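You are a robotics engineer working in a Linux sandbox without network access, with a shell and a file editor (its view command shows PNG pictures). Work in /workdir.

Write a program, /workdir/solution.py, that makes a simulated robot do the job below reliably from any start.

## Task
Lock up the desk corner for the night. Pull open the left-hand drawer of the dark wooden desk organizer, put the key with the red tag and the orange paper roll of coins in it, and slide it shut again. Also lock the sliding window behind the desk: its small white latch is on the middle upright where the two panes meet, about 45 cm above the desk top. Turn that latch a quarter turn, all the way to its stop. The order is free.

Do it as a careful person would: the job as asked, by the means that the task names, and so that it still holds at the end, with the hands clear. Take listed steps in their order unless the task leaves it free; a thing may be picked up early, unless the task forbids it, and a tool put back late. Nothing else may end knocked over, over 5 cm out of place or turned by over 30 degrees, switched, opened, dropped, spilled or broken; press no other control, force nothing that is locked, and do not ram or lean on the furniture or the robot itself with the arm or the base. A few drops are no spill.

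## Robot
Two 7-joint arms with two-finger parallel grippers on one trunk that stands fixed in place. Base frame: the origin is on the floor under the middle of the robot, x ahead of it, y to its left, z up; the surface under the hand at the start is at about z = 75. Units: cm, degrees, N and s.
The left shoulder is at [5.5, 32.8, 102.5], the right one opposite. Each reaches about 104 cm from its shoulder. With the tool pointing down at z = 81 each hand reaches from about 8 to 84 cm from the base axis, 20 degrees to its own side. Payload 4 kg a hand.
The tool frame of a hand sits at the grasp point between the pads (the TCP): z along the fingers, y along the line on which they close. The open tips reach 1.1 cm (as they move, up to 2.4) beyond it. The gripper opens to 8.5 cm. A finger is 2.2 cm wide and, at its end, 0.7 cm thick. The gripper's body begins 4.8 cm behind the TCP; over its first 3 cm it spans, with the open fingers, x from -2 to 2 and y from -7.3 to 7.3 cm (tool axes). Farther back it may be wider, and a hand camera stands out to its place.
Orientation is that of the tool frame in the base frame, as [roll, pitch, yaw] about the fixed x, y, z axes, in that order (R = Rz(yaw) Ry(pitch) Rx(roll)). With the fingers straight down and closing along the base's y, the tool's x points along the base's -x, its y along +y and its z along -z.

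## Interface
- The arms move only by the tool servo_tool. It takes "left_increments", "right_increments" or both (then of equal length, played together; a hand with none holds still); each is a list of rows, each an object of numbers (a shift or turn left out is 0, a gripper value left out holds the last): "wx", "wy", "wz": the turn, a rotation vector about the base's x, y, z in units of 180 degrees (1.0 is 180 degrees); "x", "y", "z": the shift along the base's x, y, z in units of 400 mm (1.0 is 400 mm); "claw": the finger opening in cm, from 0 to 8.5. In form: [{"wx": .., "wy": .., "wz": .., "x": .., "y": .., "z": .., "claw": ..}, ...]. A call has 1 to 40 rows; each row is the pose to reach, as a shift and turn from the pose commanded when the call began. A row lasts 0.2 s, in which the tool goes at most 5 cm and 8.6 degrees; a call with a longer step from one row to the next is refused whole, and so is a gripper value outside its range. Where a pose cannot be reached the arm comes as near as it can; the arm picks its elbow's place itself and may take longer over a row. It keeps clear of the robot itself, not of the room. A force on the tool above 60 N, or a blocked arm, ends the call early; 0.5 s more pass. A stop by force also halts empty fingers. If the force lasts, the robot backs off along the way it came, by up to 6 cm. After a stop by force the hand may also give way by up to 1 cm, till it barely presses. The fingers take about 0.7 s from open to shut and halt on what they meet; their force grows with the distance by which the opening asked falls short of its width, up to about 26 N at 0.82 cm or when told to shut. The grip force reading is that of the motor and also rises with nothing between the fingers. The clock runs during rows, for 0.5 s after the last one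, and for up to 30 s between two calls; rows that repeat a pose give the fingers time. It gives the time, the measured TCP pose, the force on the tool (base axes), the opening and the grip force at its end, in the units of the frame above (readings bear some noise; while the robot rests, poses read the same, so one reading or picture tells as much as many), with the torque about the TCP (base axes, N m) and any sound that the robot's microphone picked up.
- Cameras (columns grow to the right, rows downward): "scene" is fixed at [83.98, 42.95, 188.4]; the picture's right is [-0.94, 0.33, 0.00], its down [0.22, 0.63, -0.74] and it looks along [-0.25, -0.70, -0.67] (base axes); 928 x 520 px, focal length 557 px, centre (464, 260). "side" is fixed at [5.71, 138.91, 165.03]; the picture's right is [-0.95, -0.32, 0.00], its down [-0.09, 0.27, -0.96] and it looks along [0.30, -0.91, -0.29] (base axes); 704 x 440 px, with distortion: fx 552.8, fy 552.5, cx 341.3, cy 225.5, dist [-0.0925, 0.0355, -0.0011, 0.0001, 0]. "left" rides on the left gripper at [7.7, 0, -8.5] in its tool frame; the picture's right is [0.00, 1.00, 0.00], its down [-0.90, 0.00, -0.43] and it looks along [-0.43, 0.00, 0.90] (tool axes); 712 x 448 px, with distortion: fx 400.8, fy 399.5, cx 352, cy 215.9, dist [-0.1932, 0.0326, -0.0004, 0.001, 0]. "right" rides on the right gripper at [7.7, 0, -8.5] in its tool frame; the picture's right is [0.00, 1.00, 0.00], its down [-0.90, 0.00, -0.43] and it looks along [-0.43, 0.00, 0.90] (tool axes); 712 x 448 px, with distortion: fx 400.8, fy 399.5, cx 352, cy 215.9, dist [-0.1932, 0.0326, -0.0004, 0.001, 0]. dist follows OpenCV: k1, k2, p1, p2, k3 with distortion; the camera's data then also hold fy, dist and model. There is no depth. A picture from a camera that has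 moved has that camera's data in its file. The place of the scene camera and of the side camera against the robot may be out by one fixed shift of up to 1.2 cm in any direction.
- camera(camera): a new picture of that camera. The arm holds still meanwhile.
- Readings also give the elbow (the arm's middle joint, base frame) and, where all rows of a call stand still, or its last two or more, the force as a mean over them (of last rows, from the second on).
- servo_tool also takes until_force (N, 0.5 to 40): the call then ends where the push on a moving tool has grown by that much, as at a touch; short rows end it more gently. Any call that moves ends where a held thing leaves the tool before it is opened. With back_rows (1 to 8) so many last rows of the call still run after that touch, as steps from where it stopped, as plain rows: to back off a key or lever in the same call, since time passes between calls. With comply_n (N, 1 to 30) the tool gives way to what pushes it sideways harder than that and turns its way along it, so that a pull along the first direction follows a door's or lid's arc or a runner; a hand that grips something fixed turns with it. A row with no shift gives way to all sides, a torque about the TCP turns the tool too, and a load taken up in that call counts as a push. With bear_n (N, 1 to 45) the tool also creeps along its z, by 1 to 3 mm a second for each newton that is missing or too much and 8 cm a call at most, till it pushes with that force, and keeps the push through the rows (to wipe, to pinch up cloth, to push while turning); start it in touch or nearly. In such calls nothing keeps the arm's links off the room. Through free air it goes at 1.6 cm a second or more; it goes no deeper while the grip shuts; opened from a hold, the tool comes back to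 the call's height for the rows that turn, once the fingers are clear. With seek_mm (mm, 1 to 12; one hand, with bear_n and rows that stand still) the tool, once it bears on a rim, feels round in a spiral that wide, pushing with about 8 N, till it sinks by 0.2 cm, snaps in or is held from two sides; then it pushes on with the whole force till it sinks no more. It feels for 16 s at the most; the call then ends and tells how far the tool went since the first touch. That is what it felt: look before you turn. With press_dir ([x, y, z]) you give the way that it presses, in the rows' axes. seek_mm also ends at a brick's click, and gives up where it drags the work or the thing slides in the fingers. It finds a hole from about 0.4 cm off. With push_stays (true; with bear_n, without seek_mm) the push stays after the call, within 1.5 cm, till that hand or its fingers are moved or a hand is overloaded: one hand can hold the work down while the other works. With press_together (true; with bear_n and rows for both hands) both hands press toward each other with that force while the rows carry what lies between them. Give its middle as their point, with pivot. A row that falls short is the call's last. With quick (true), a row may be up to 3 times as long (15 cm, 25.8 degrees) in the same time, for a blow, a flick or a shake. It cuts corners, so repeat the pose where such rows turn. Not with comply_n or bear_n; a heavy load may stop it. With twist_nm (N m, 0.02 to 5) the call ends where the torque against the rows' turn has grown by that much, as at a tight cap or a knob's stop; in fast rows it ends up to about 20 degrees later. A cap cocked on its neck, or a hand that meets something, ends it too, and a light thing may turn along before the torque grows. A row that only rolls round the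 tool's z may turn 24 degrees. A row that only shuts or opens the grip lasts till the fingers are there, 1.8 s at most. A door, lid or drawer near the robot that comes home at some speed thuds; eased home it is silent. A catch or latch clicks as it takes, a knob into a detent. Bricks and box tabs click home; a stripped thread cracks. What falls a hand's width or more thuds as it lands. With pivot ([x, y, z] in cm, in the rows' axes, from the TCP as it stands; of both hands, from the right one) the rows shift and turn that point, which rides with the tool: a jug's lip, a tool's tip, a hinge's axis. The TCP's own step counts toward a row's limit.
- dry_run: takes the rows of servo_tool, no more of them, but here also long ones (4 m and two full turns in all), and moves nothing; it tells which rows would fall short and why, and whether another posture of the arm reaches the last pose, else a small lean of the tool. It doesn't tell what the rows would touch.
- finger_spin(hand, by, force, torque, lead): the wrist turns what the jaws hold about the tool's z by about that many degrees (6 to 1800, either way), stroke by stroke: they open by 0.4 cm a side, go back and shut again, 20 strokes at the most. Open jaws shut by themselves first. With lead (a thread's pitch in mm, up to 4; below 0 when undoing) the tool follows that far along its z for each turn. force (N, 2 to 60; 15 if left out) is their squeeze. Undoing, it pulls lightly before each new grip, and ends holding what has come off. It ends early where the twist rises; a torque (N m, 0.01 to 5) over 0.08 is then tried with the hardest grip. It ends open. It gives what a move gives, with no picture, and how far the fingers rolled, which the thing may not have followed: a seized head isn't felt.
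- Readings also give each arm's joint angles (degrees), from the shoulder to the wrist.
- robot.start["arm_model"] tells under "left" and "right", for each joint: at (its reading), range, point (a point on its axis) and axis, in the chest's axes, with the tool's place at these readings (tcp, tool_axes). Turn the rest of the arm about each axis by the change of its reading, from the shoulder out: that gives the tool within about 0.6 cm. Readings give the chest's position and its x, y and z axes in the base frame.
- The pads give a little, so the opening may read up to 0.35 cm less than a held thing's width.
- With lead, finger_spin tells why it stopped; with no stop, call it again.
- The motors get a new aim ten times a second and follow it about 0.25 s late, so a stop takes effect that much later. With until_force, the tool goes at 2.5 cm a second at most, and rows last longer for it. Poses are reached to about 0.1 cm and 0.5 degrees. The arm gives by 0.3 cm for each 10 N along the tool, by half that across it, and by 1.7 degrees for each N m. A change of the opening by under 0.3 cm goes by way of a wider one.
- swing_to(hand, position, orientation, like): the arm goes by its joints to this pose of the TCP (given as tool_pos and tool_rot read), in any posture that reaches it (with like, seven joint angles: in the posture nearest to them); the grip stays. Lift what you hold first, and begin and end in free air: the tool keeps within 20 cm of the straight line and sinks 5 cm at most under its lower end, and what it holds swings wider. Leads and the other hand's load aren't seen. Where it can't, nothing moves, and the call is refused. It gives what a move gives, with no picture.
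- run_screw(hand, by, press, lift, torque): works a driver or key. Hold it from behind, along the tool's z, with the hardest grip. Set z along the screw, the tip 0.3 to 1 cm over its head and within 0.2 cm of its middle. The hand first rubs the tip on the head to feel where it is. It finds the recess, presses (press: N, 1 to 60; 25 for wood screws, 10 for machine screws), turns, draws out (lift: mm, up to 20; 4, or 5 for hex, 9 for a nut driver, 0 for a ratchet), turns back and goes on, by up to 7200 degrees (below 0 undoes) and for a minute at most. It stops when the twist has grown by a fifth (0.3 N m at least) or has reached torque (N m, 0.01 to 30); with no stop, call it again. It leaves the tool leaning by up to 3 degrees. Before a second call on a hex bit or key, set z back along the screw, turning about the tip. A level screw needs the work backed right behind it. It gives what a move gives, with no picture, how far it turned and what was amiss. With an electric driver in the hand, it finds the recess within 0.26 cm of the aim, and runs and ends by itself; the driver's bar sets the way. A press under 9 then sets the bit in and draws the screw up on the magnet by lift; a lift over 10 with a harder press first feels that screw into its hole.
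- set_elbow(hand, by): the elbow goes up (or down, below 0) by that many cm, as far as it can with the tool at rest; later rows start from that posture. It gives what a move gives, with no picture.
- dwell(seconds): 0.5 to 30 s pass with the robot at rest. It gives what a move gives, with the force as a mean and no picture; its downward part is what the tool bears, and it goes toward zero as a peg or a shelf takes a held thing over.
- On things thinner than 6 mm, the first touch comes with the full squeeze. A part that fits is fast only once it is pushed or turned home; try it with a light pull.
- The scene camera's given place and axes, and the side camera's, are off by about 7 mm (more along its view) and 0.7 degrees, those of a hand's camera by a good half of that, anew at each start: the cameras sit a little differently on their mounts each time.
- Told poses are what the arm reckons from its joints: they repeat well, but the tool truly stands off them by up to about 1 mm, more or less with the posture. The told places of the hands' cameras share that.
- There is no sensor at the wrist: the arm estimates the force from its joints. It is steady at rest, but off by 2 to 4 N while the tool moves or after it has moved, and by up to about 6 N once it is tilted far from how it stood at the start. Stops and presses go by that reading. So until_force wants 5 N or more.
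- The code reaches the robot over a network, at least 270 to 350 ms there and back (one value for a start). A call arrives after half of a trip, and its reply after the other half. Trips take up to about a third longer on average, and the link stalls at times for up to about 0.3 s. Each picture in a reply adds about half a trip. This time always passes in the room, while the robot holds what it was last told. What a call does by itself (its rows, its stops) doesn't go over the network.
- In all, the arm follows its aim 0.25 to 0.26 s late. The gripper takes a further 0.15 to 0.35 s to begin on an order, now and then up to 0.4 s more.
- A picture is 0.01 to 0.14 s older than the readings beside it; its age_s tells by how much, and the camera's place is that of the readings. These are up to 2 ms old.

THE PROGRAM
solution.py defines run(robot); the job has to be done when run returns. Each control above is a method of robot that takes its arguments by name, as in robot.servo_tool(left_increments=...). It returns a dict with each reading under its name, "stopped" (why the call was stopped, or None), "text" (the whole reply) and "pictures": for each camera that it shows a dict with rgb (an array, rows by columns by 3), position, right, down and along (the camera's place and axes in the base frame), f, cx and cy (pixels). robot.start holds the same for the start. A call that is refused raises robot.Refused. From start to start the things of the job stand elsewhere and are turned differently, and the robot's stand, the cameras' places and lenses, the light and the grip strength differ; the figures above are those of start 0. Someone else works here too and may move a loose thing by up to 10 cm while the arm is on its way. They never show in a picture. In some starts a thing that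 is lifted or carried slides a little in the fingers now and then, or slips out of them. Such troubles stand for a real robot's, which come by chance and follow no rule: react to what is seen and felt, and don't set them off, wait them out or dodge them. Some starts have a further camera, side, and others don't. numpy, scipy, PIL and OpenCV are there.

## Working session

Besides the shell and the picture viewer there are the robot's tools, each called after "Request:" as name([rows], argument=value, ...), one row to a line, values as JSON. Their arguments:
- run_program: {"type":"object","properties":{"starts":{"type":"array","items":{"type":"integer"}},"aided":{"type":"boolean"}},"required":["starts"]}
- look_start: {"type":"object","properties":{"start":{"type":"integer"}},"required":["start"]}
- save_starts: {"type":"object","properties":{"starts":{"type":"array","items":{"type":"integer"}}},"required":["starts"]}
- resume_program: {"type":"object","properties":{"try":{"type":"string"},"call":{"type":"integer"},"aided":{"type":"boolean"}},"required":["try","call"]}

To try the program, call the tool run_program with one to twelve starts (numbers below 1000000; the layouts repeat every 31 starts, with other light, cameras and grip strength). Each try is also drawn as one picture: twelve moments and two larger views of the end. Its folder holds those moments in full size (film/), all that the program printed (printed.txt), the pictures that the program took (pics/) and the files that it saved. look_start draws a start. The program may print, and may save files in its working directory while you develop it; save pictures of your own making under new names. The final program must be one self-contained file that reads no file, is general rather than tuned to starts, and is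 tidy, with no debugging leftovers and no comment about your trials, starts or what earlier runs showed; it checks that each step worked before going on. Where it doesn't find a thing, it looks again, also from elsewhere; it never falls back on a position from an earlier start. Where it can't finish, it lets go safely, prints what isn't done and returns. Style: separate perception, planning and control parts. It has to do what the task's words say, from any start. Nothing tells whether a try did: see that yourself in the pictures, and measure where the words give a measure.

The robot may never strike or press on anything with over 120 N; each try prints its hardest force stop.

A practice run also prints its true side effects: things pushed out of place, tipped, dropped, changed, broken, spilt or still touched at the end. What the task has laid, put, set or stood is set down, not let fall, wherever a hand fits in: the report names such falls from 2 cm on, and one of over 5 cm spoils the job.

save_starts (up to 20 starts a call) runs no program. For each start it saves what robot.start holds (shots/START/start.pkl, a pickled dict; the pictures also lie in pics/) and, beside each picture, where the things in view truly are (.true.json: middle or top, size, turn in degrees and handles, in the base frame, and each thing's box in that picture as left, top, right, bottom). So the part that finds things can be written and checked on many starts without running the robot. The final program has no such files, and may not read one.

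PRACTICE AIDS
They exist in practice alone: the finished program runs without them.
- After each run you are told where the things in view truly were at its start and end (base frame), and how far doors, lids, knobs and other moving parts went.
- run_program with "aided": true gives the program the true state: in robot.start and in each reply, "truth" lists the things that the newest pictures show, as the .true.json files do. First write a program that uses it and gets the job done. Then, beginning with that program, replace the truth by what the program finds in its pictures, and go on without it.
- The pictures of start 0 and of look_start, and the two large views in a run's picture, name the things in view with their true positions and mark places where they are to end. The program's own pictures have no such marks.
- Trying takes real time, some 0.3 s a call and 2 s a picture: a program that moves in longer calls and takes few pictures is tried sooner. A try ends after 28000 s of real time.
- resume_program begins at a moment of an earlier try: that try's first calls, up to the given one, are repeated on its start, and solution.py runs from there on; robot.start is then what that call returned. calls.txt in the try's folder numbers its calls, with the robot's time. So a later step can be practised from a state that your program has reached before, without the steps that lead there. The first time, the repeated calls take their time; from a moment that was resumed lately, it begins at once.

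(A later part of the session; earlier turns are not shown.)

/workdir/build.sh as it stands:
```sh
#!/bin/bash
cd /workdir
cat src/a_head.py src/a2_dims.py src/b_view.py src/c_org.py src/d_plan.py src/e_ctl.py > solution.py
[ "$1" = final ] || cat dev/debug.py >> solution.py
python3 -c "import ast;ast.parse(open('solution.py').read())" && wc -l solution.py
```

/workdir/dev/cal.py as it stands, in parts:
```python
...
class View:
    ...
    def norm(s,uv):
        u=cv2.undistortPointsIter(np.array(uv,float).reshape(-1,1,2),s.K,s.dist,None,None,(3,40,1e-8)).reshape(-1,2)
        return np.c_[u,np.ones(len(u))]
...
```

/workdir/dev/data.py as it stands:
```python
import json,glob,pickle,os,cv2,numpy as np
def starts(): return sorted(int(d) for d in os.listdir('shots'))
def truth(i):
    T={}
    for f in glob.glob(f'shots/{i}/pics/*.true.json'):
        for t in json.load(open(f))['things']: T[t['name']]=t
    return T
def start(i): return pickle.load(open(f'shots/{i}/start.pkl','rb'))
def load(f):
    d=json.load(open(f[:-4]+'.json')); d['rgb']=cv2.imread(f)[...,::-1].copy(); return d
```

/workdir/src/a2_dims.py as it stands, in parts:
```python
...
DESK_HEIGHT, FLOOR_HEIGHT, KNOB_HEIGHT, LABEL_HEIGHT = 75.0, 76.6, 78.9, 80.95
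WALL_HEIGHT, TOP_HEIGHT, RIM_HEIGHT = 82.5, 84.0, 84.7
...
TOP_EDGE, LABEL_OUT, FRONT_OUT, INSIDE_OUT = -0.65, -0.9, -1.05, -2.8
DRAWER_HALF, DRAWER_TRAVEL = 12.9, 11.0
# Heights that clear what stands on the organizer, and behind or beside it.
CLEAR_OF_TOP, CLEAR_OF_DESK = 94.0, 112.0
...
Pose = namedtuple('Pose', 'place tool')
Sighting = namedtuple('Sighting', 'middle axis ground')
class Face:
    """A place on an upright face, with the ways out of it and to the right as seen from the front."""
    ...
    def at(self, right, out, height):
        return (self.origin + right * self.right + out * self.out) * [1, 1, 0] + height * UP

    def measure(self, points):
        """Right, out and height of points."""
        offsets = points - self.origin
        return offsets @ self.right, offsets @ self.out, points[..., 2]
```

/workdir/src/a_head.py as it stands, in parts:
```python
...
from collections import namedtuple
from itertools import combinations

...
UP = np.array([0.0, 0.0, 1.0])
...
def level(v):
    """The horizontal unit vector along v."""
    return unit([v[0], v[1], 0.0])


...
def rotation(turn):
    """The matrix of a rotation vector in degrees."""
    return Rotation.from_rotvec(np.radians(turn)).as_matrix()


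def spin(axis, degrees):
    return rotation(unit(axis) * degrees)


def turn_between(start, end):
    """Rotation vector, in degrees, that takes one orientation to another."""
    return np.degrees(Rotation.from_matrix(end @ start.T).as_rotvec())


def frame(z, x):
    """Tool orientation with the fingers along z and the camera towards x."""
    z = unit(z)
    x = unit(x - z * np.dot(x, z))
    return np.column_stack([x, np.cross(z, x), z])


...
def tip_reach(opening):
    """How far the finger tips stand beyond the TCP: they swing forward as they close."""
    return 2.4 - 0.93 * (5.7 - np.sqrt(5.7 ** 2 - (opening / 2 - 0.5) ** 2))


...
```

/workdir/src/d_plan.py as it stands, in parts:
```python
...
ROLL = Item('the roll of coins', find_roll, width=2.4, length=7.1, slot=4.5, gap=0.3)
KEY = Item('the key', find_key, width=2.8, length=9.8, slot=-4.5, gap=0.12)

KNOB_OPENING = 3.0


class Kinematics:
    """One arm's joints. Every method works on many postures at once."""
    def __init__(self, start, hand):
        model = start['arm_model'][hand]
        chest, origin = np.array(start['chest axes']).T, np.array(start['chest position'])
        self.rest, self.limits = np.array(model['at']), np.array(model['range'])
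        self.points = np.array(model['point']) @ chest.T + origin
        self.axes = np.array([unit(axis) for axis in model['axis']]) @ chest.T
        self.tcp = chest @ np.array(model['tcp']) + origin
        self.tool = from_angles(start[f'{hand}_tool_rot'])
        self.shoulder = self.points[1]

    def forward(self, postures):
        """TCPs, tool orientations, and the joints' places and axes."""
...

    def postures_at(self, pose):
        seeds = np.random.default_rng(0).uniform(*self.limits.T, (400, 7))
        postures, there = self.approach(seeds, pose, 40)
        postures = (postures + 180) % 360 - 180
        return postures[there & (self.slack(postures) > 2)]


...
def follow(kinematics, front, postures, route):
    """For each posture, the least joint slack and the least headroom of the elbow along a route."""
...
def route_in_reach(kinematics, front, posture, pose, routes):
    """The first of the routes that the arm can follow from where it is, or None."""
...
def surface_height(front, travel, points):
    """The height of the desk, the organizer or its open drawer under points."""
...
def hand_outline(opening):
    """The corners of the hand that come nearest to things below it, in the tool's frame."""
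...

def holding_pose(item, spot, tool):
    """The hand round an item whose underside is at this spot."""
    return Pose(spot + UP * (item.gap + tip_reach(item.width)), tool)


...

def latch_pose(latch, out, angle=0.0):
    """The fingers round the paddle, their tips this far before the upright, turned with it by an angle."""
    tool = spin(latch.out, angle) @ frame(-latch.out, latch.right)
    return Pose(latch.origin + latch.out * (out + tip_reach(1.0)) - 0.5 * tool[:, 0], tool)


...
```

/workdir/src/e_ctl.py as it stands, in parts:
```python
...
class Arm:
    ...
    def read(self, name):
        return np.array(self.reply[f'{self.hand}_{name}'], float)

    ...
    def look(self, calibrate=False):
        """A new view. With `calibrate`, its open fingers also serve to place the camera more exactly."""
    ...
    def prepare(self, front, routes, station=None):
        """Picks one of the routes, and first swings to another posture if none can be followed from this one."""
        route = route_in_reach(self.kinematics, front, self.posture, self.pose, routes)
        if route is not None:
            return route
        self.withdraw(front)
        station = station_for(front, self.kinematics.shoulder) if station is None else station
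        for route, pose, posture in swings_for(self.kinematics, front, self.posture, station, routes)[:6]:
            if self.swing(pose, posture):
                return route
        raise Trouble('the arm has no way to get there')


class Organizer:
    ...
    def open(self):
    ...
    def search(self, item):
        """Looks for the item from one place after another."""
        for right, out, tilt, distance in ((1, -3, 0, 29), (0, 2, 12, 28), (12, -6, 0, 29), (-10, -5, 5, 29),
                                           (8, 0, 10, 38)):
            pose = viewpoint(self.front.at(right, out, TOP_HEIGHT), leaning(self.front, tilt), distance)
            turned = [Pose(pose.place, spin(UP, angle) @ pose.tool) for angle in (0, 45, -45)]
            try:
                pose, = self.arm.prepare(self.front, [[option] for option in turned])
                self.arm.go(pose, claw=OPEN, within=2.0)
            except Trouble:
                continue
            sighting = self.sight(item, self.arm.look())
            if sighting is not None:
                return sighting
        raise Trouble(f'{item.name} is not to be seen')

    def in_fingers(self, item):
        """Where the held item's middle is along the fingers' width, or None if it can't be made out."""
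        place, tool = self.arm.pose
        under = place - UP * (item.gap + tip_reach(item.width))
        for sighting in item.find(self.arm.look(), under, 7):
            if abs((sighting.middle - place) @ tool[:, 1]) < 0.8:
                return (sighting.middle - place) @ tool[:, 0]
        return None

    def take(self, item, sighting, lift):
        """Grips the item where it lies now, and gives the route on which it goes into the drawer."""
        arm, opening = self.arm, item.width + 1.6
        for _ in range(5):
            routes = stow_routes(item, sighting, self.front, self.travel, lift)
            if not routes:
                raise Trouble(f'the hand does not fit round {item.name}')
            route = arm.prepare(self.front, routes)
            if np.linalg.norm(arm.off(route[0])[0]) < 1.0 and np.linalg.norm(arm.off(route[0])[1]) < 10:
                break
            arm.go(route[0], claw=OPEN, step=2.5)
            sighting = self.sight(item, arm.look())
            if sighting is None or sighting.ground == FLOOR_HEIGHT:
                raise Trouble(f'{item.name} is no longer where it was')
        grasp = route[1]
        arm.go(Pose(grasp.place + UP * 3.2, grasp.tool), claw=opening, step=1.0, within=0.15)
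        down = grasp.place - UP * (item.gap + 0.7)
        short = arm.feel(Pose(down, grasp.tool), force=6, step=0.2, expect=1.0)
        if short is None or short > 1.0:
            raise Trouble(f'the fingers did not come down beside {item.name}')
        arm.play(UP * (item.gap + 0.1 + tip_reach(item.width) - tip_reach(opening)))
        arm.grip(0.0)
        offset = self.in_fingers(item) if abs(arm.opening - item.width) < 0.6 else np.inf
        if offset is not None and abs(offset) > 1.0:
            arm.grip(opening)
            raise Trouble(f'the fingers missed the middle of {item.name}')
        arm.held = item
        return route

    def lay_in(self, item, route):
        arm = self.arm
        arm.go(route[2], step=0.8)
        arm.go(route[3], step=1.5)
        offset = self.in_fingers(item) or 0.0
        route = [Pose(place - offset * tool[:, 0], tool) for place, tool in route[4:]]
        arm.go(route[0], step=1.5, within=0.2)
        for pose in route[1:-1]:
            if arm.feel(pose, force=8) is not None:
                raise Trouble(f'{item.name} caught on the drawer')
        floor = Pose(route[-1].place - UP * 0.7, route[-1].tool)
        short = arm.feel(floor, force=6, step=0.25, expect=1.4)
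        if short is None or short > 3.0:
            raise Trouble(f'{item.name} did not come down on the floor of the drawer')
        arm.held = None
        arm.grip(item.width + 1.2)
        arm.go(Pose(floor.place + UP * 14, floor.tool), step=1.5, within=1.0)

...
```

```bash
cd /workdir && python3 - <<'EOF'
import re
p='src/d_plan.py'; s=open(p).read()
a=s.index('def holding_pose'); b=s.index('def latch_pose')
new='''def astride(axis, side, lean):
    """Fingers down on both sides of a level axis. The camera is on one side of them, and the wrist leans along it."""
    return frame(spin(np.cross(UP, axis), lean) @ -UP, side * axis)


def holding_pose(item, spot, tool):
    """The hand round an item whose underside is at this spot."""
    return Pose(spot + UP * (item.gap + 1.1 * abs(tool[2, 0])) - tool[:, 2] * tip_reach(item.width), tool)


def way_in(item, front, travel, carry, side, way, lean):
    """Poses behind the drawer's mouth, over it, and on down to its floor; None if the hand would lean inwards.

    The roll goes in lengthwise. The key is longer than the mouth is deep: it goes in crosswise and
    is turned inside, so that one of its ends comes to lie under the top."""
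    wall = travel + INSIDE_OUT
    mouth = (TOP_EDGE + wall) / 2
    if item is ROLL:
        if way * lean < 0:
            return None
        steps = [(-4.5, carry, 0), (mouth, carry, 0), (mouth, FLOOR_HEIGHT, 0)]
        axis = way * front.out
    else:
        turn = -90 * way if lean > 0 else 90 * way
        end = wall - 0.8 - (KEY_BLADE if lean > 0 else KEY_RING)
        steps = [(-4.5, carry, 0), (mouth + 0.3, carry, 0), (mouth + 0.3, FLOOR_HEIGHT + 3.9, 0),
                 (min(end + 1.4, mouth), FLOOR_HEIGHT + 3.9, turn / 2), (end, FLOOR_HEIGHT + 3.6, turn),
                 (end, FLOOR_HEIGHT, turn)]
        axis = way * front.right
    return [holding_pose(item, front.at(item.slot, out, height), astride(spin(UP, angle) @ axis, side, lean))
            for out, height, angle in steps]


def stow_routes(item, sighting, front, travel, lift):
    """Ways to take an item and lay it in the drawer, best first.

    A route is: above the item, at it, lifted, and then its way in. The hand leans where it must to reach."""
    spot = sighting.middle * [1, 1, 0] + UP * sighting.ground
    carry = TOP_HEIGHT + lift
    options = []
    for side, way, lean in product((1, -1), (1, -1), (0, 14, -14, 21, -21, 28, -28)):
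        tool = astride(sighting.axis, side, lean)
        grasp = holding_pose(item, spot, tool)
        corners = grasp.place + hand_outline(item.width + FINGER_ROOM) @ tool.T
        rest = way_in(item, front, travel, carry, side, way, lean)
        if rest and (surface_height(front, travel, corners) < corners[:, 2]).all():
            above = Pose(grasp.place + UP * (max(TOP_HEIGHT - sighting.ground, 0) + 5), tool)
            route = [above, grasp, holding_pose(item, spot * [1, 1, 0] + UP * carry, tool)] + rest
            cost = (np.linalg.norm(turn_between(tool, rest[0].tool)) + 6 * abs(lean)
                    - 30 * (tool[:, 0] + rest[-1].tool[:, 0]) @ front.out)
            options.append((cost, route))
    return [route for _, route in sorted(options, key=lambda option: option[0])]


'''
s=s[:a]+new+s[b:]
s=s.replace("KNOB_OPENING = 3.0\n","KNOB_OPENING, FINGER_ROOM = 3.0, 1.6\n")
s=s.replace("""        self.shoulder = self.points[1]
""","""        self.shoulder, elbow, wrist = self.points[[1, 3, 5]]
        self.arm_length = np.linalg.norm(elbow - self.shoulder) + np.linalg.norm(wrist - elbow)
        self.hand_length = np.linalg.norm(self.tcp - wrist)
""")
s=s.replace("""    def postures_at(self, pose):""","""    def near_enough(self, routes):
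        \"\"\"The routes on which the arm never has to stretch out fully.\"\"\"
        return [route for route in routes
                if all(np.linalg.norm(place - self.hand_length * tool[:, 2] - self.shoulder) < self.arm_length - 1.2
                       for place, tool in route)]

    def postures_at(self, pose):""")
open(p,'w').write(s)
p='src/a_head.py'; s=open(p).read(); s=s.replace("import combinations","import combinations, product"); open(p,'w').write(s)
p='src/a2_dims.py'; s=open(p).read()
s=s.replace("# Heights that clear","# The key's two ends, from the middle of its tag.\nKEY_BLADE, KEY_RING = 5.7, 4.1\n# Heights that clear")
open(p,'w').write(s)
p='src/e_ctl.py'; s=open(p).read()
s=s.replace("""        route = route_in_reach(self.kinematics, front, self.posture, self.pose, routes)
""","""        routes = self.kinematics.near_enough(routes)[:6]
        route = route_in_reach(self.kinematics, front, self.posture, self.pose, routes)
""")
s=s.replace("""        under = place - UP * (item.gap + tip_reach(item.width))
        for sighting in item.find(self.arm.look(), under, 7):
            if abs((sighting.middle - place) @ tool[:, 1]) < 0.8:
                return (sighting.middle - place) @ tool[:, 0]
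""","""        under = place - holding_pose(item, np.zeros(3), tool).place
        for sighting in item.find(self.arm.look(), under, 7):
            if abs((sighting.middle - under) @ tool[:, 1]) < 0.8:
                return (sighting.middle - under) @ level(tool[:, 0])
""")
s=s.replace("item.width + 1.6","item.width + FINGER_ROOM")
s=s.replace("Pose(place - offset * tool[:, 0], tool)","Pose(place - offset * level(tool[:, 0]), tool)")
s=s.replace("((1, -3, 0, 29), (0, 2, 12, 28), (12, -6, 0, 29), (-10, -5, 5, 29),\n                                           (8, 0, 10, 38))","((2, -9, 5, 29), (0, 1, 12, 28), (12, -9, 0, 29), (-8, -8, 15, 29),\n                                           (8, -3, 10, 38))")
open(p,'w').write(s)
EOF
cat > dev/t_key.py <<'EOF'
import sys,time; sys.path.insert(0,'.'); sys.path.insert(0,'dev')
from data import *
for f in ('a_head','a2_dims','b_view','c_org','d_plan'): exec(open(f'src/{f}.py').read())
np.set_printoptions(precision=2,suppress=True,linewidth=200)
for i in (1,2,3,4):
    s=start(i); T=truth(i); d=T['stamp drawer']; F=Face(d['handles'][0],d['axis']); K=Kinematics(s,'right')
    k=T['ignition key']; sg=Sighting(F.at(-9.44,-7.35,84.4),F.right,84.0)
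    routes=K.near_enough(stow_routes(KEY,sg,F,10.9,1.5))
    print(i,'shoulder',np.array(F.measure(K.shoulder)),len(routes))
    q=np.array([-141,-48,-118,55,-41,95,142.])
    fr=lambda v: np.array([v@F.right,v@F.out,v[2]])
    for r in routes[:4]:
        print('  route cam grasp',fr(r[1].tool[:,0]),'z',fr(r[1].tool[:,2]),'entry',fr(r[3].tool[:,0]),'last',fr(r[-1].tool[:,0]),fr(r[-1].tool[:,2]))
        P=K.postures_at(r[0])
        if len(P):
            sl,ro=follow(K,F,P,r); j=np.argsort(-sl)[:3]; print('     ',sl[j],ro[j],P[j[0]].round())
            if i==1:
                t,R,_,_=K.forward(q[None]); print('      from search',follow(K,F,q[None],[Pose(t[0],R[0])]+r))
        # clearance
        worst=9
        for a,b in zip(r[3:],r[4:]):
            for sh in np.linspace(0,1,11):
                pl=a.place+(b.place-a.place)*sh; tl=rotation(turn_between(a.tool,b.tool)*sh)@a.tool
                O=hand_outline(2.8)[:15]
                H=hand_outline(2.8); n=len(H)//2
                pts=[]
                for off in (0,6,n,n+6):
                    for u in range(5):
                        pts+= [H[off+u]+(H[off+u+1]-H[off+u])*w for w in np.linspace(0,1,12)]
                pts=pl+np.array(pts)@tl.T; rr,oo,zz=F.measure(pts)
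                c1=np.maximum(oo-TOP_EDGE,zz-TOP_HEIGHT).min(); c2=np.maximum(8.1-oo,zz-WALL_HEIGHT).min()
                worst=min(worst,c1,c2)
        print('      clearance',round(worst,2))
EOF
python3 dev/t_key.py
```

```text
1 shoulder [ 53.07  27.56 102.48] 6
  route cam grasp [ 0.97 -0.   -0.24] z [-0.24 -0.   -0.97] entry [ 0.97 -0.   -0.24] last [ 0.    0.97 -0.24] [-0.   -0.24 -0.97]
      [41.61 40.84 40.02] [19.94 20.04 16.63] [ 26.  56.  44.  50. 133. -75.  52.]
      from search (array([-65.4]), array([20.1]))
      clearance 0.72
  route cam grasp [ 0.93  0.   -0.36] z [-0.36 -0.   -0.93] entry [ 0.93  0.   -0.36] last [ 0.    0.93 -0.36] [-0.   -0.36 -0.93]
      [48.23 46.78 46.36] [20.29 20.74 19.89] [ 30.  54.  50.  62. 122. -69.  63.]
      from search (array([-76.03]), array([21.08]))
      clearance 0.62
  route cam grasp [-0.97  0.    0.24] z [-0.24 -0.   -0.97] entry [-0.97  0.    0.24] last [-0.   -0.97  0.24] [-0.   -0.24 -0.97]
      [47.65 47.63 47.48] [20.11 19.48 15.76] [ 19.  53.  22.  50. -27.  69.  44.]
      from search (array([21.88]), array([17.38]))
      clearance 0.72
  route cam grasp [ 0.88 -0.   -0.47] z [-0.47 -0.   -0.88] entry [ 0.88 -0.   -0.47] last [ 0.    0.88 -0.47] [ 0.   -0.47 -0.88]
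      [44.51 44.48 44.45] [14.78 14.98 15.21] [ -21.   65.  -75.   69. -118.  -58.   -0.]
      from search (array([-91.77]), array([21.34]))
      clearance 0.46
2 shoulder [ 58.09  27.5  102.47] 6
  route cam grasp [ 0.97 -0.   -0.24] z [-0.24 -0.   -0.97] entry [ 0.97 -0.   -0.24] last [ 0.    0.97 -0.24] [-0.   -0.24 -0.97]
      [29.13 29.12 29.08] [15.88 15.95 16.41] [ 26.  67.  62.  31. 115. -87.  45.]
      clearance 0.72
  route cam grasp [ 0.93  0.   -0.36] z [-0.36 -0.   -0.93] entry [ 0.93  0.   -0.36] last [ 0.    0.93 -0.36] [-0.   -0.36 -0.93]
      [44.27 44.05 43.91] [19.3  19.33 19.34] [ 25.  58.  41.  48. 130. -70.  51.]
      clearance 0.62
  route cam grasp [-0.97  0.    0.24] z [-0.24 -0.   -0.97] entry [-0.97  0.    0.24] last [-0.   -0.97  0.24] [-0.   -0.24 -0.97]
      [29.09 29.04 28.79] [15.84 16.33 17.88] [ 26.  67.  63.  31. -65.  87.  45.]
      clearance 0.72
  route cam grasp [ 0.88 -0.   -0.47] z [-0.47 -0.   -0.88] entry [ 0.88 -0.   -0.47] last [ 0.    0.88 -0.47] [ 0.   -0.47 -0.88]
      [46.7  46.54 45.94] [19.16 18.9  18.58] [ 28.  55.  46.  60. 118. -63.  63.]
      clearance 0.46
3 shoulder [ 23.26  27.58 102.48] 28
  route cam grasp [-1.  0.  0.] z [ 0.  0. -1.] entry [-1.  0.  0.] last [-0.  1.  0.] [ 0.  0. -1.]
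      [25.48 25.47 25.47] [13.24 11.1  10.96] [-88.  56. -80.  91.  56.  81.   1.]
      clearance 0.66
  route cam grasp [ 1. -0.  0.] z [ 0.  0. -1.] entry [ 1. -0.  0.] last [ 0. -1.  0.] [ 0.  0. -1.]
      [25.26 25.25 25.25] [13.86 14.13 14.33] [ -88.   54.  -78.   91. -126.  -80.    3.]
      clearance 0.66
  route cam grasp [ 0.97  0.   -0.24] z [-0.24  0.   -0.97] entry [ 0.97  0.   -0.24] last [ 0.    0.97 -0.24] [-0.   -0.24 -0.97]
      [12.73 12.71 12.68] [17.22 10.73  7.16] [-101.   64.  -95.  101. -115.  -76.   -4.]
      clearance 0.72
  route cam grasp [-0.97 -0.   -0.24] z [ 0.24 -0.   -0.97] entry [-0.97 -0.   -0.24] last [-0.    0.97 -0.24] [ 0.   -0.24 -0.97]
      [16.46 16.45 16.45] [14.9  15.48 15.55] [-75.  57. -72.  79.  55.  95.   3.]
      clearance 0.68
4 shoulder [ 42.54  27.   102.48] 20
  route cam grasp [-1.  0.  0.] z [ 0.  0. -1.] entry [-1.  0.  0.] last [-0.  1.  0.] [ 0.  0. -1.]
      [40.2  40.19 40.18] [20.09 20.25 20.27] [ 9. 50. -2. 53.  1. 77. 33.]
      clearance 0.66
  route cam grasp [ 1. -0.  0.] z [ 0.  0. -1.] entry [ 1. -0.  0.] last [ 0. -1.  0.] [ 0.  0. -1.]
      [37.76 37.72 35.8 ] [20.82 20.82 20.68] [  21.   51.   29.   54.  -22.   79. -134.]
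      clearance 0.66
  route cam grasp [ 0.97 -0.   -0.24] z [-0.24 -0.   -0.97] entry [ 0.97 -0.   -0.24] last [ 0.    0.97 -0.24] [-0.   -0.24 -0.97]
      [43.   42.97 42.95] [19.24 19.4  19.55] [ -24.   59.  -71.   71. -126.  -70.    3.]
      clearance 0.72
  route cam grasp [-0.97  0.   -0.24] z [ 0.24  0.   -0.97] entry [-0.97  0.   -0.24] last [-0.    0.97 -0.24] [ 0.   -0.24 -0.97]
      [11.98 11.98 11.97] [18.24 18.24 18.25] [ 15.  65.   8.  22.   0. 105.  33.]
      clearance 0.68
```

```bash
cd /workdir && ./build.sh
```

```text
1251 solution.py
```

Request:
run_program(starts=[1,2,3,4], aided=true)

```text
start 1: the program ran to its end; ended at 206 s after 97 calls; force stops 0; side effects: none; picture: runs/011_start1/film.png
truly, at the start (base frame, cm): stamp drawer middle [67.5, -21.1, 78.2], slid to 0.0 (shut 0.0, open 11.0); ignition key middle [75.0, -15.5, 84.4], turned -45.0 degrees; coin roll middle [57.0, -28.1, 85.2], turned -52.0 degrees; window latch middle [86.4, -77.6, 121.9], turned to 90.0 degrees (shut 0.0, open 90.0); glasses case lid middle [48.1, -37.8, 87.0], turned to -0.0 degrees (shut 0.0, open 100.0); glasses case middle [48.1, -37.8, 85.0], turned -133.0 degrees; knitted hat middle [53.8, -54.0, 87.6]; clip drawer middle [45.7, -41.8, 78.2], slid to 0.0 (shut 0.0, open 11.0); desk organizer middle [58.8, -33.8, 79.8], turned -137.0 degrees; pencil middle [39.6, -64.4, 85.3], turned -128.0 degrees; pen middle [37.0, -66.3, 84.9], turned -152.0 degrees; pen middle [38.1, -67.3, 85.0], turned -91.0 degrees; pencil cup middle [38.4, -65.5, 82.9], turned -135.0 degrees
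truly, at the end (base frame, cm): stamp drawer middle [67.5, -21.1, 78.2], slid to -0.0 (shut 0.0, open 11.0); ignition key middle [72.3, -19.8, 77.0], turned -135.0 degrees; coin roll middle [64.5, -24.6, 77.8], turned -46.0 degrees; window latch middle [85.6, -78.4, 121.0], turned to -0.0 degrees (shut 0.0, open 90.0); berry box rear flap middle [94.5, -46.7, 107.6], turned to -0.0 degrees (shut -88.0, open 175.0); floppy disk middle [61.6, -76.8, 91.4], turned -141.0 degrees; tall carton wall-side flap middle [50.7, -76.6, 101.0], turned to 2.0 degrees (shut -88.0, open 175.0); sliding window middle [105.9, -61.0, 143.9], slid to 0.02 (shut 0.0, open 45.0); tied cable bundle middle [83.6, -43.5, 98.9], turned -83.0 degrees; diskette stand middle [61.7, -76.9, 89.5], turned -141.0 degrees; tall carton rear flap middle [50.6, -87.4, 101.0], turned to 3.0 degrees (shut -88.0, open 175.0); mint tin middle [71.4, -84.9, 83.7], turned -135.0 degrees; berry box middle [87.7, -39.6, 97.8], turned -136.0 degrees; card box middle [62.8, -77.6, 80.5], turned -135.0 degrees
truly, parts that move: stamp drawer slides from 0 (shut) to 110 (open) mm: 0 at the start, 0 to 109.6 on the way, -0 at the end; window latch turns from 0 (shut) to 90 (open) degrees: 90 at the start, -0 to 90 on the way, -0 at the end; glasses case lid turns from 0 (shut) to 100 (open) degrees: -0 at the start, -0 to -0 on the way, -0 at the end; clip drawer slides from 0 (shut) to 110 (open) mm: 0 at the start, 0 to 0 on the way, 0 at the end; writing board slides from 0 (shut) to 300 (open) mm: 0 at the start, 0 to 0 on the way, 0 at the end; berry box wall-side flap turns from -88 (shut) to 175 (open) degrees: 22 at the start, 22 to 22 on the way, 22 at the end; berry box rear flap turns from -88 (shut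) to 175 (open) degrees: -0 at the start, -0 to -0 on the way, -0 at the end; sliding window slides from 0 (shut) to 450 (open) mm: 0 at the start, 0 to 0.2 on the way, 0.2 at the end
rray([  0.04,  -0.13, 120.  ]), 0.25)
    find_paddle (array([  0.04,  -0.13, 121.92]), 0.25)
77 servo lock/go t173 r [ 26.38 -52.71 120.94] w 8.48 F [2.7, -1.6, -2.9] q [  6  46  48  78 -36 -19   1] ez 131 
78 PIC right lock/look
    centre_on_upright (array([  0.11,  -0.13, 121.92]), 0.25)
79 servo lock/go t177 r [ 26.   -53.27 121.89] w 3.05 F [2.9, -2.3, -2.9] q [-11  40  15  74 -50 -30 -55] ez 134 
80 PIC right lock/look
    find_paddle (array([  0.11,  -0.13, 122.  ]), 0.25)
81 servo lock/go t179 r [ 25.87 -55.26 121.95] w 3.05 F [4.2, -2.1, -2.4] q [-12  43  16  70 -51 -27 -53] ez 133 
82 servo lock/feel t184 r [ 25.77 -58.92 121.97] w 3.05 F [3.2, -1.7, -3.0] q [-14  48  18  60 -58 -22 -48] ez 131 stopped in row 22 (right hand): TOUCH
83 servo lock t185 r [ 25.72 -57.78 122.08] w 3.05 F [1.7, -1.2, -3.1] q [-13  46  17  63 -55 -23 -50] ez 132 
84 servo lock/grip t187 r [ 25.71 -57.83 121.95] w 1.01 F [2.5, -0.9, -2.0] q [-12  46  18  63 -57 -24 -49] ez 131 
85 servo lock/turn t189 r [ 25.77 -57.82 121.77] w 1.01 F [2.0, 0.4, -2.5] q [ -9  47  25  64 -56 -21 -34] ez 131 
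86 servo lock/turn t191 r [ 25.88 -57.81 121.67] w 1.01 F [2.9, -0.6, -2.9] q [ -6  48  32  64 -51 -19 -22] ez 130 
87 servo lock/turn t193 r [ 26.   -57.85 121.6 ] w 1.01 F [2.9, 0.3, -2.5] q [ -4  49  39  65 -46 -16 -11] ez 130 
88 servo lock/turn t195 r [ 26.14 -57.82 121.58] w 1.01 F [4.5, 3.2, -3.1] q [ -1  51  46  65 -39 -13  -2] ez 129 
89 servo lock/turn t196 r [ 26.16 -57.82 121.58] w 1.01 F [3.7, 1.6, -3.8] q [ -1  51  47  65 -38 -13   0] ez 129 
90 servo lock/turn t197 r [ 26.19 -57.82 121.58] w 1.01 F [2.5, 1.8, -2.2] q [  0  51  48  65 -38 -13   1] ez 128  heard: click
91 servo lock/turn t198 r [ 26.2  -57.82 121.58] w 1.01 F [3.6, 0.9, -1.6] q [  0  51  48  66 -37 -13   1] ez 128 
92 servo lock/turn t199 r [ 26.2  -57.82 121.6 ] w 1.12 F [6.2, 0.6, -3.4] q [  0  52  49  65 -36 -13   2] ez 128 
93 servo lock/turn t200 r [ 26.2  -57.82 121.63] w 1.2 F [5.9, -0.1, -3.2] q [  0  52  50  65 -36 -12   3] ez 128 
94 servo lock/let_go/grip t201 r [ 26.38 -57.86 121.56] w 2.97 F [3.3, -3.6, -1.7] q [ -1  51  48  66 -33 -13   4] ez 128 
95 servo lock/let_go t203 r [ 26.49 -52.71 121.56] w 2.97 F [4.4, -1.8, -2.6] q [  5  45  48  78 -31 -20   4] ez 132 
96 servo lock/go t205 r [ 26.42 -52.63 120.89] w 8.51 F [3.3, -1.9, -3.0] q [  6  46  48  78 -36 -19   2] ez 131 
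97 PIC right lock/look
    find_paddle None
The key and the coins are in the shut drawer, and the window is locked.

start 2: the program ran to its end; ended at 201 s after 87 calls; force stops 0; side effects: none; picture: runs/011_start2/film.png
truly, at the start (base frame, cm): stamp drawer middle [71.0, -17.6, 78.2], slid to 0.0 (shut 0.0, open 11.0); ignition key middle [78.6, -11.9, 84.4], turned -45.0 degrees; coin roll middle [62.6, -22.7, 85.2], turned -79.0 degrees; window latch middle [89.9, -74.0, 121.9], turned to 90.0 degrees (shut 0.0, open 90.0); glasses case lid middle [51.7, -34.2, 87.0], turned to -0.0 degrees (shut 0.0, open 100.0); glasses case middle [51.7, -34.2, 85.0], turned -133.0 degrees; knitted hat middle [57.3, -50.5, 87.6]; clip drawer middle [49.3, -38.2, 78.2], slid to 0.0 (shut 0.0, open 11.0); pencil middle [43.2, -60.9, 85.3], turned -128.0 degrees; pen middle [40.5, -62.8, 84.9], turned -152.0 degrees; pen middle [41.6, -63.7, 85.0], turned -91.0 degrees; desk organizer middle [62.4, -30.3, 79.8], turned -137.0 degrees; pencil cup middle [41.9, -62.0, 82.9], turned -135.0 degrees; tall carton front flap middle [43.2, -72.9, 96.0], turned to 172.0 degrees (shut -88.0, open 175.0); staple remover middle [30.7, -59.9, 80.0], turned 155.0 degrees; composition book middle [34.6, -59.4, 77.0], turned -136.0 degrees
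truly, at the end (base frame, cm): stamp drawer middle [71.0, -17.6, 78.2], slid to 0.0 (shut 0.0, open 11.0); ignition key middle [75.2, -15.4, 77.0], turned -137.0 degrees; coin roll middle [68.2, -21.0, 77.8], turned -47.0 degrees; window latch middle [89.9, -74.0, 121.9], turned to 90.0 degrees (shut 0.0, open 90.0); berry box rear flap middle [98.1, -43.1, 107.6], turned to -0.0 degrees (shut -88.0, open 175.0); tall carton wall-side flap middle [54.3, -73.0, 101.0], turned to 2.0 degrees (shut -88.0, open 175.0); tied cable bundle middle [87.2, -40.0, 98.9], turned -83.0 degrees; floppy disk middle [65.1, -73.3, 91.4], turned -141.0 degrees; diskette stand middle [65.2, -73.4, 89.5], turned -141.0 degrees; tall carton rear flap middle [54.1, -83.8, 101.0], turned to 3.0 degrees (shut -88.0, open 175.0); berry box middle [91.2, -36.1, 97.8], turned -136.0 degrees; sliding window middle [109.5, -57.5, 143.9], slid to 0.0 (shut 0.0, open 45.0); knitted hat middle [57.3, -50.5, 87.6]; old modem middle [95.8, -31.5, 97.4], turned -131.0 degrees; plastic document sleeve middle [91.9, -36.1, 90.1], turned -132.0 degrees; tall carton front flap middle [43.2, -72.9, 96.0], turned to 172.0 degrees (shut -88.0, open 175.0)
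truly, parts that move: stamp drawer slides from 0 (shut) to 110 (open) mm: 0 at the start, 0 to 107.5 on the way, 0 at the end; window latch turns from 0 (shut) to 90 (open) degrees: 90 at the start, 90 to 90 on the way, 90 at the end; glasses case lid turns from 0 (shut) to 100 (open) degrees: -0 at the start, -0 to -0 on the way, -0 at the end; clip drawer slides from 0 (shut) to 110 (open) mm: 0 at the start, 0 to 0 on the way, 0 at the end; tall carton front flap turns from -88 (shut) to 175 (open) degrees: 172 at the start, 172 to 172 on the way, 172 at the end; writing board slides from 0 (shut) to 300 (open) mm: 0 at the start, 0 to 0 on the way, 0 at the end; berry box wall-side flap turns from -88 (shut) to 175 (open) degrees: 22 at the start, 22 to 22 on the way, 22 at the end; berry box rear flap turns from -88 (shut) to 175 (open) degrees: -0 at the start, -0 to -0 on the way, -0 at the end
 2.17, 77.  ]), -92.0) | true (array([-4.43,  2.7 , 77.  ]), -90.0, 0)
69 servo shut/go t156 r [-0.07 14.93 87.27] w 8.53 F [0.4, 0.4, -0.9] q [-114  -59 -120   71  -31   66  118] ez 124 
70 servo shut/reach_front/go t158 r [-0.18 14.12 83.25] w 2.97 F [-0.5, -0.4, 1.7] q [-115  -61 -121   73  -33   62  120] ez 122 
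71 servo shut/reach_front/feel t160 r [-0.15 13.29 80.32] w 2.97 F [0.1, 1.1, 0.7] q [-116  -63 -123   74  -35   58  121] ez 121 
72 servo shut/feel t165 r [-0.12  2.34 80.29] w 2.97 F [-1.6, 0.9, -1.1] q [-128  -64 -124   70  -36   58  129] ez 120 
73 servo shut/feel t170 r [-0.12  0.84 80.32] w 2.97 F [-4.8, 3.9, 0.5] q [-130  -64 -125   69  -36   57  131] ez 120  heard: thud
74 servo shut/leave_front/grip t171 r [-0.11  0.83 80.32] w 2.97 F [-4.6, 4.1, 0.6] q [-130  -64 -125   69  -36   57  131] ez 120 
75 servo shut/leave_front/go t173 r [-0.05  2.77 83.29] w 2.97 F [-1.0, 0.0, -1.0] q [-127  -62 -123   70  -34   60  129] ez 122 
76 servo shut/see_knob/go t174 r [-0.07  4.21 87.24] w 8.53 F [-0.7, -0.3, -0.5] q [-126  -59 -121   68  -33   64  127] ez 124 
77 PIC right shut/see_knob/look
    find_knob (array([-0.06,  0.35, 78.9 ]), -0.39)
78 servo locate/withdraw/go t176 r [-0.07  4.16 97.03] w 8.53 F [-1.1, 1.3, -1.4] q [-127  -53 -118   59  -29   76  127] ez 127 
79 servo locate/withdraw t179 r [ 18.49   8.51 113.94] w 8.53 F [0.0, -0.1, 0.4] q [-103  -26 -102   78  -10   83  129] ez 140 
80 swing locate/prepare/swing t192 r [  8.14 -23.57 125.  ] w 8.53 F [-1.7, 1.1, -1.5] q [-129  -49 -114   75   56   36 -102] ez 129 
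81 servo locate/go t193 r [  8.03 -23.59 124.99] w 8.53 F [-1.5, 1.3, -1.8] q [-129  -50 -114   75   56   35 -103] ez 129 
82 PIC right locate/look
83 servo locate/go t196 r [ 24.1  -23.46 125.04] w 8.53 F [0.1, 1.5, -1.6] q [-118  -54  -83  104   81    4 -134] ez 127 
84 PIC right locate/look
    find_upright (array([ -0.3 ,  -0.45, 120.  ]), -2.0)
85 servo locate/go t200 r [ 25.58 -39.99 123.01] w 8.53 F [-1.9, 0.3, -2.0] q [-146  -67  -80   88   64  -15 -132] ez 118 
86 PIC right locate/look
    square_to_rail (array([ -0.3 ,  -0.45, 120.  ]), -0.5)
    centre_on_upright (array([ -0.3 ,  -0.45, 120.  ]), -0.5)
    find_paddle (array([ -0.3 ,  -0.45, 122.1 ]), -0.5)
A step failed: the arm has no way to get there.
REFUSED servo_tool ['let_go', 'grip'] 8.53 is not a number from 0 to 8.5
Not finished: the window is not locked (the arm has no way to get there, and then a move was refused: 8.53 is not a number from 0 to 8.5).

start 3: the program ran to its end; ended at 205 s after 100 calls; force stops 0; side effects: none; picture: runs/011_start3/film.png
truly, at the start (base frame, cm): stamp drawer middle [27.8, -67.7, 78.2], slid to 0.0 (shut 0.0, open 11.0); ignition key middle [37.1, -69.0, 84.4], turned -90.0 degrees; coin roll middle [25.7, -67.1, 85.2], turned -154.0 degrees; window latch middle [1.2, -120.9, 121.9], turned to 90.0 degrees (shut 0.0, open 90.0); reading lamp head middle [40.2, 45.7, 125.9], turned to -0.0 degrees (shut -25.0, open 40.0); reading lamp knob middle [45.4, 49.2, 134.2], turned to 0.0 degrees (shut 0.0, open 90.0); glasses case lid middle [2.3, -65.7, 87.0], turned to -0.0 degrees (shut 0.0, open 100.0); glasses case middle [2.3, -65.7, 85.0], turned -178.0 degrees; desk organizer middle [12.7, -70.5, 79.8], turned 178.0 degrees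; tied cable bundle middle [23.4, -94.9, 98.9], turned -128.0 degrees; berry box middle [29.0, -95.0, 97.8], turned 179.0 degrees; knitted hat middle [-5.2, -81.2, 87.6]; old modem middle [35.5, -95.0, 97.4], turned -176.0 degrees; clip drawer middle [-2.2, -66.9, 78.2], slid to 0.0 (shut 0.0, open 11.0); plastic document sleeve middle [29.5, -95.5, 90.1], turned -177.0 degrees; berry box wall-side flap middle [43.2, -95.2, 109.3], turned to 22.0 degrees (shut -88.0, open 175.0)
truly, at the end (base frame, cm): stamp drawer middle [27.8, -67.7, 78.2], slid to -0.0 (shut 0.0, open 11.0); ignition key middle [32.1, -69.2, 77.0], turned -4.0 degrees; coin roll middle [23.2, -68.4, 77.8], turned -91.0 degrees; window latch middle [0.1, -120.9, 121.0], turned to -0.0 degrees (shut 0.0, open 90.0); reading lamp head middle [40.2, 45.7, 125.9], turned to -0.0 degrees (shut -25.0, open 40.0); reading lamp knob middle [45.4, 49.2, 134.2], turned to 0.0 degrees (shut 0.0, open 90.0); berry box rear flap middle [28.8, -104.8, 107.6], turned to -0.0 degrees (shut -88.0, open 175.0); floppy disk middle [-15.8, -102.9, 91.4], turned 174.0 degrees; sliding window middle [26.8, -123.1, 143.9], slid to -0.0 (shut 0.0, open 45.0); tall carton wall-side flap middle [-23.3, -95.0, 101.0], turned to 2.0 degrees (shut -88.0, open 175.0); tied cable bundle middle [23.4, -94.9, 98.9], turned -128.0 degrees; diskette stand middle [-15.8, -103.0, 89.5], turned 174.0 degrees; tall carton rear flap middle [-31.0, -102.5, 101.0], turned to 3.0 degrees (shut -88.0, open 175.0); mint tin middle [-14.5, -115.5, 83.7], turned -180.0 degrees; berry box middle [29.0, -95.0, 97.8], turned 179.0 degrees; card box middle [-15.5, -104.3, 80.5], turned -180.0 degrees
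truly, parts that move: stamp drawer slides from 0 (shut) to 110 (open) mm: 0 at the start, 0 to 108.8 on the way, -0 at the end; window latch turns from 0 (shut) to 90 (open) degrees: 90 at the start, -0 to 90 on the way, -0 at the end; reading lamp head turns from -25 (shut) to 40 (open) degrees: -0 at the start, -0 to -0 on the way, -0 at the end; reading lamp knob turns from 0 (shut) to 90 (open) degrees: 0 at the start, 0 to 0 on the way, 0 at the end; glasses case lid turns from 0 (shut) to 100 (open) degrees: -0 at the start, -0 to -0 on the way, -0 at the end; clip drawer slides from 0 (shut) to 110 (open) mm: 0 at the start, 0 to 0 on the way, 0 at the end; berry box wall-side flap turns from -88 (shut) to 175 (open) degrees: 22 at the start, 22 to 22 on the way, 22 at the end; berry box rear flap turns from -88 (shut) to 175 (open) degrees: -0 at the start, -0 to -0 on the way, -0 at the end
.82, 122.04]), 0.75)
81 servo lock/go t174 r [ 25.33 -53.84 122.  ] w 2.96 F [-1.0, -0.4, 1.1] q [-131   54  -71   85  -21  -35  -21] ez 128 
82 PIC right lock/look
    find_paddle (array([ -0.41,  -0.82, 122.22]), 0.75)
83 servo lock/go t176 r [ 25.15 -55.95 122.18] w 2.96 F [-1.3, 0.5, 3.4] q [-128   55  -70   80  -22  -32  -19] ez 127 
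84 servo lock/feel t180 r [ 25.09 -58.92 122.29] w 2.96 F [-3.6, 0.1, 0.8] q [-124   56  -67   73  -24  -29  -17] ez 126 stopped in row 17 (right hand): TOUCH
85 servo lock/feel t182 r [ 25.13 -58.92 122.3 ] w 2.96 F [-3.2, 0.5, 0.4] q [-124   56  -67   73  -24  -29  -17] ez 126 stopped in row 3 (right hand): TOUCH
86 servo lock t183 r [ 25.14 -57.87 122.22] w 2.96 F [-3.2, 0.6, 0.3] q [-126   56  -68   75  -23  -30  -18] ez 126 
87 servo lock/grip t185 r [ 25.1  -57.9  122.06] w 1.0 F [-0.6, -1.6, 0.9] q [-126   56  -68   75  -24  -29  -18] ez 127 
88 servo lock/turn t187 r [ 25.16 -57.91 121.76] w 1.0 F [-3.5, 2.0, -1.0] q [-124   51  -59   75  -20  -26   -9] ez 129 
89 servo lock/turn t189 r [ 25.31 -57.92 121.53] w 1.0 F [-2.0, 2.5, -1.0] q [-121   48  -49   75  -15  -24    0] ez 131 
90 servo lock/turn t191 r [ 25.51 -57.9  121.36] w 1.0 F [-3.3, 0.3, -2.7] q [-118   45  -42   76  -11  -23   11] ez 132 
91 servo lock/turn t193 r [ 25.79 -57.94 121.28] w 1.0 F [-3.3, 1.5, -2.8] q [-114   43  -33   76   -6  -23   21] ez 134 
92 servo lock/turn t194 r [ 25.82 -57.94 121.28] w 1.0 F [-4.1, 1.4, -3.0] q [-113   43  -32   76   -5  -23   22] ez 134 
93 servo lock/turn t195 r [ 25.88 -57.91 121.29] w 1.0 F [-3.5, 0.5, -2.5] q [-113   42  -31   76   -4  -23   23] ez 134  heard: click
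94 servo lock/turn t196 r [ 25.9  -57.91 121.29] w 1.0 F [-3.8, 1.4, -2.1] q [-113   42  -31   76   -3  -23   23] ez 134 
95 servo lock/turn t197 r [ 25.9  -57.91 121.31] w 1.08 F [-5.4, 1.7, -2.1] q [-112   42  -29   76   -3  -23   25] ez 134 
96 servo lock/turn t198 r [ 25.9  -57.91 121.33] w 1.2 F [-5.5, 2.2, -2.1] q [-112   42  -28   76   -2  -23   26] ez 134 
97 servo lock/let_go/grip t201 r [ 25.95 -57.82 121.31] w 3.0 F [-4.5, -1.8, 1.2] q [-112   42  -29   76   -1  -24   26] ez 134 
98 servo lock/let_go t203 r [ 25.92 -53.46 121.69] w 3.0 F [-2.8, -1.9, 1.7] q [-115   37  -30   86    0  -28   24] ez 136 
99 servo lock/go t204 r [ 25.69 -53.29 121.01] w 8.52 F [-1.5, -0.9, 0.8] q [-116   38  -33   87    0  -30   20] ez 136 
100 PIC right lock/look
    find_paddle None
The key and the coins are in the shut drawer, and the window is locked.

start 4: the program ran to its end; ended at 204 s after 112 calls; force stops 0; side effects: truck key was dropped, not set down; ignition key was let fall 9 cm into its place; picture: runs/011_start4/film.png
truly, at the start (base frame, cm): stamp drawer middle [60.4, -28.2, 78.2], slid to 0.0 (shut 0.0, open 11.0); ignition key middle [68.0, -22.6, 84.4], turned -45.0 degrees; coin roll middle [58.4, -29.3, 85.2], turned -23.0 degrees; window latch middle [79.3, -84.6, 121.9], turned to 90.0 degrees (shut 0.0, open 90.0); glasses case lid middle [41.0, -44.8, 87.0], turned to -0.0 degrees (shut 0.0, open 100.0); glasses case middle [41.0, -44.8, 85.0], turned -133.0 degrees; desk organizer middle [51.8, -40.9, 79.8], turned -137.0 degrees; clip drawer middle [38.7, -48.9, 78.2], slid to 0.0 (shut 0.0, open 11.0); knitted hat middle [46.7, -61.1, 87.6]; stuffed tote bag middle [60.1, 53.0, 93.9], turned -135.0 degrees
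truly, at the end (base frame, cm): stamp drawer middle [60.4, -28.2, 78.2], slid to -0.0 (shut 0.0, open 11.0); ignition key middle [63.5, -26.2, 77.0], turned 3.0 degrees; coin roll middle [57.3, -31.7, 77.8], turned -47.0 degrees; window latch middle [78.5, -85.4, 121.0], turned to -0.0 degrees (shut 0.0, open 90.0); berry box rear flap middle [87.5, -53.8, 107.6], turned to -0.0 degrees (shut -88.0, open 175.0); floppy disk middle [54.5, -83.9, 91.4], turned -141.0 degrees; tall carton wall-side flap middle [43.6, -83.6, 101.0], turned to 2.0 degrees (shut -88.0, open 175.0); sliding window middle [98.9, -68.1, 143.9], slid to -0.0 (shut 0.0, open 45.0); tied cable bundle middle [76.6, -50.6, 98.9], turned -83.0 degrees; diskette stand middle [54.6, -84.0, 89.5], turned -141.0 degrees; tall carton rear flap middle [43.5, -94.4, 101.0], turned to 3.0 degrees (shut -88.0, open 175.0); mint tin middle [64.3, -91.9, 83.7], turned -135.0 degrees; stuffed tote bag middle [60.1, 53.0, 93.9], turned -135.0 degrees; berry box middle [80.6, -46.7, 97.8], turned -136.0 degrees; card box middle [55.7, -84.7, 80.5], turned -135.0 degrees
truly, parts that move: stamp drawer slides from 0 (shut) to 110 (open) mm: 0 at the start, 0 to 108.3 on the way, -0 at the end; window latch turns from 0 (shut) to 90 (open) degrees: 90 at the start, -0 to 90 on the way, -0 at the end; glasses case lid turns from 0 (shut) to 100 (open) degrees: -0 at the start, -0 to -0 on the way, -0 at the end; clip drawer slides from 0 (shut) to 110 (open) mm: 0 at the start, 0 to 0 on the way, 0 at the end; writing board slides from 0 (shut) to 300 (open) mm: 0 at the start, 0 to 0 on the way, 0 at the end; berry box wall-side flap turns from -88 (shut) to 175 (open) degrees: 22 at the start, 22 to 22 on the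 way, 22 at the end; berry box rear flap turns from -88 (shut) to 175 (open) degrees: -0 at the start, -0 to -0 on the way, -0 at the end; sliding window slides from 0 (shut) to 450 (open) mm: 0 at the start, 0 to 0 on the way, -0 at the end
 [ 25.28 -53.18 121.59] w 3.05 F [-0.5, -5.1, 0.1] q [-23  36  10  83 -26 -30 -73] ez 137 
94 PIC right lock/look
    find_paddle (array([ -0.57,  -0.11, 122.  ]), 1.0)
95 servo lock/go t175 r [ 25.43 -55.23 122.02] w 3.05 F [-1.2, -3.4, -1.6] q [-24  38  10  78 -27 -27 -72] ez 136 
96 servo lock/go t176 r [ 25.21 -55.2  121.99] w 3.05 F [-1.2, -3.3, -1.3] q [-23  38  11  78 -28 -27 -71] ez 135 
97 servo lock/feel t181 r [ 25.05 -58.82 122.01] w 3.05 F [-1.8, -3.2, -0.6] q [-24  43  12  69 -31 -22 -70] ez 133 stopped in row 21 (right hand): TOUCH
98 servo lock t182 r [ 25.04 -57.82 121.96] w 3.05 F [-0.7, -5.1, -0.7] q [-24  41  12  72 -30 -24 -71] ez 134 
99 servo lock/grip t184 r [ 25.06 -57.8  121.79] w 1.0 F [0.8, -2.9, -0.1] q [-26  41   9  72 -26 -25 -73] ez 134 
100 servo lock/turn t186 r [ 25.14 -57.81 121.54] w 1.0 F [-3.4, -0.4, -1.0] q [-22  42  17  73 -22 -22 -61] ez 134 
101 servo lock/turn t188 r [ 25.32 -57.81 121.3 ] w 1.0 F [-1.6, -0.8, -3.9] q [-18  42  25  73 -17 -20 -49] ez 133 
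102 servo lock/turn t190 r [ 25.54 -57.81 121.14] w 1.0 F [-2.3, -5.1, -2.9] q [-14  43  32  73 -11 -19 -39] ez 133 
103 servo lock/turn t192 r [ 25.8  -57.82 121.04] w 1.0 F [-2.9, -5.6, -4.7] q [-11  45  40  73  -5 -18 -28] ez 132 
104 servo lock/turn t193 r [ 25.84 -57.82 121.04] w 1.0 F [-4.5, -3.9, -4.6] q [-10  45  41  73  -4 -17 -27] ez 132 
105 servo lock/turn t194 r [ 25.87 -57.82 121.05] w 1.0 F [-3.5, -6.0, -4.0] q [-10  45  42  73  -4 -17 -26] ez 132  heard: click
106 servo lock/turn t195 r [ 25.86 -57.81 121.07] w 1.0 F [-3.2, -4.3, -5.5] q [ -9  45  42  73  -3 -17 -25] ez 132 
107 servo lock/turn t196 r [ 25.86 -57.81 121.09] w 1.08 F [-3.4, -5.5, -4.5] q [ -9  45  43  73  -2 -17 -24] ez 132 
108 servo lock/turn t197 r [ 25.85 -57.82 121.1 ] w 1.16 F [-3.9, -5.2, -4.4] q [ -9  46  44  73  -2 -17 -23] ez 132 
109 servo lock/let_go/grip t200 r [ 25.83 -57.81 121.21] w 3.05 F [-1.0, -3.0, -0.7] q [ -8  46  44  73  -3 -17 -24] ez 132  right hand out of reach, approached as far as the arm can: row 1 (row 1: the arm can't take that pose from this posture; short by 0.0 cm and 3.0 degrees)
110 servo lock/let_go t202 r [ 25.89 -52.6  121.54] w 3.05 F [-1.3, -3.8, -0.6] q [ -2  40  48  85  -4 -22 -21] ez 134 
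111 servo lock/go t203 r [ 25.72 -52.68 120.65] w 8.53 F [-1.2, -4.4, -1.0] q [ -2  42  46  86  -6 -26 -23] ez 134 
112 PIC right lock/look
    find_paddle None
Not finished: the roll of coins is not in the drawer (the roll of coins is not to be seen).
```

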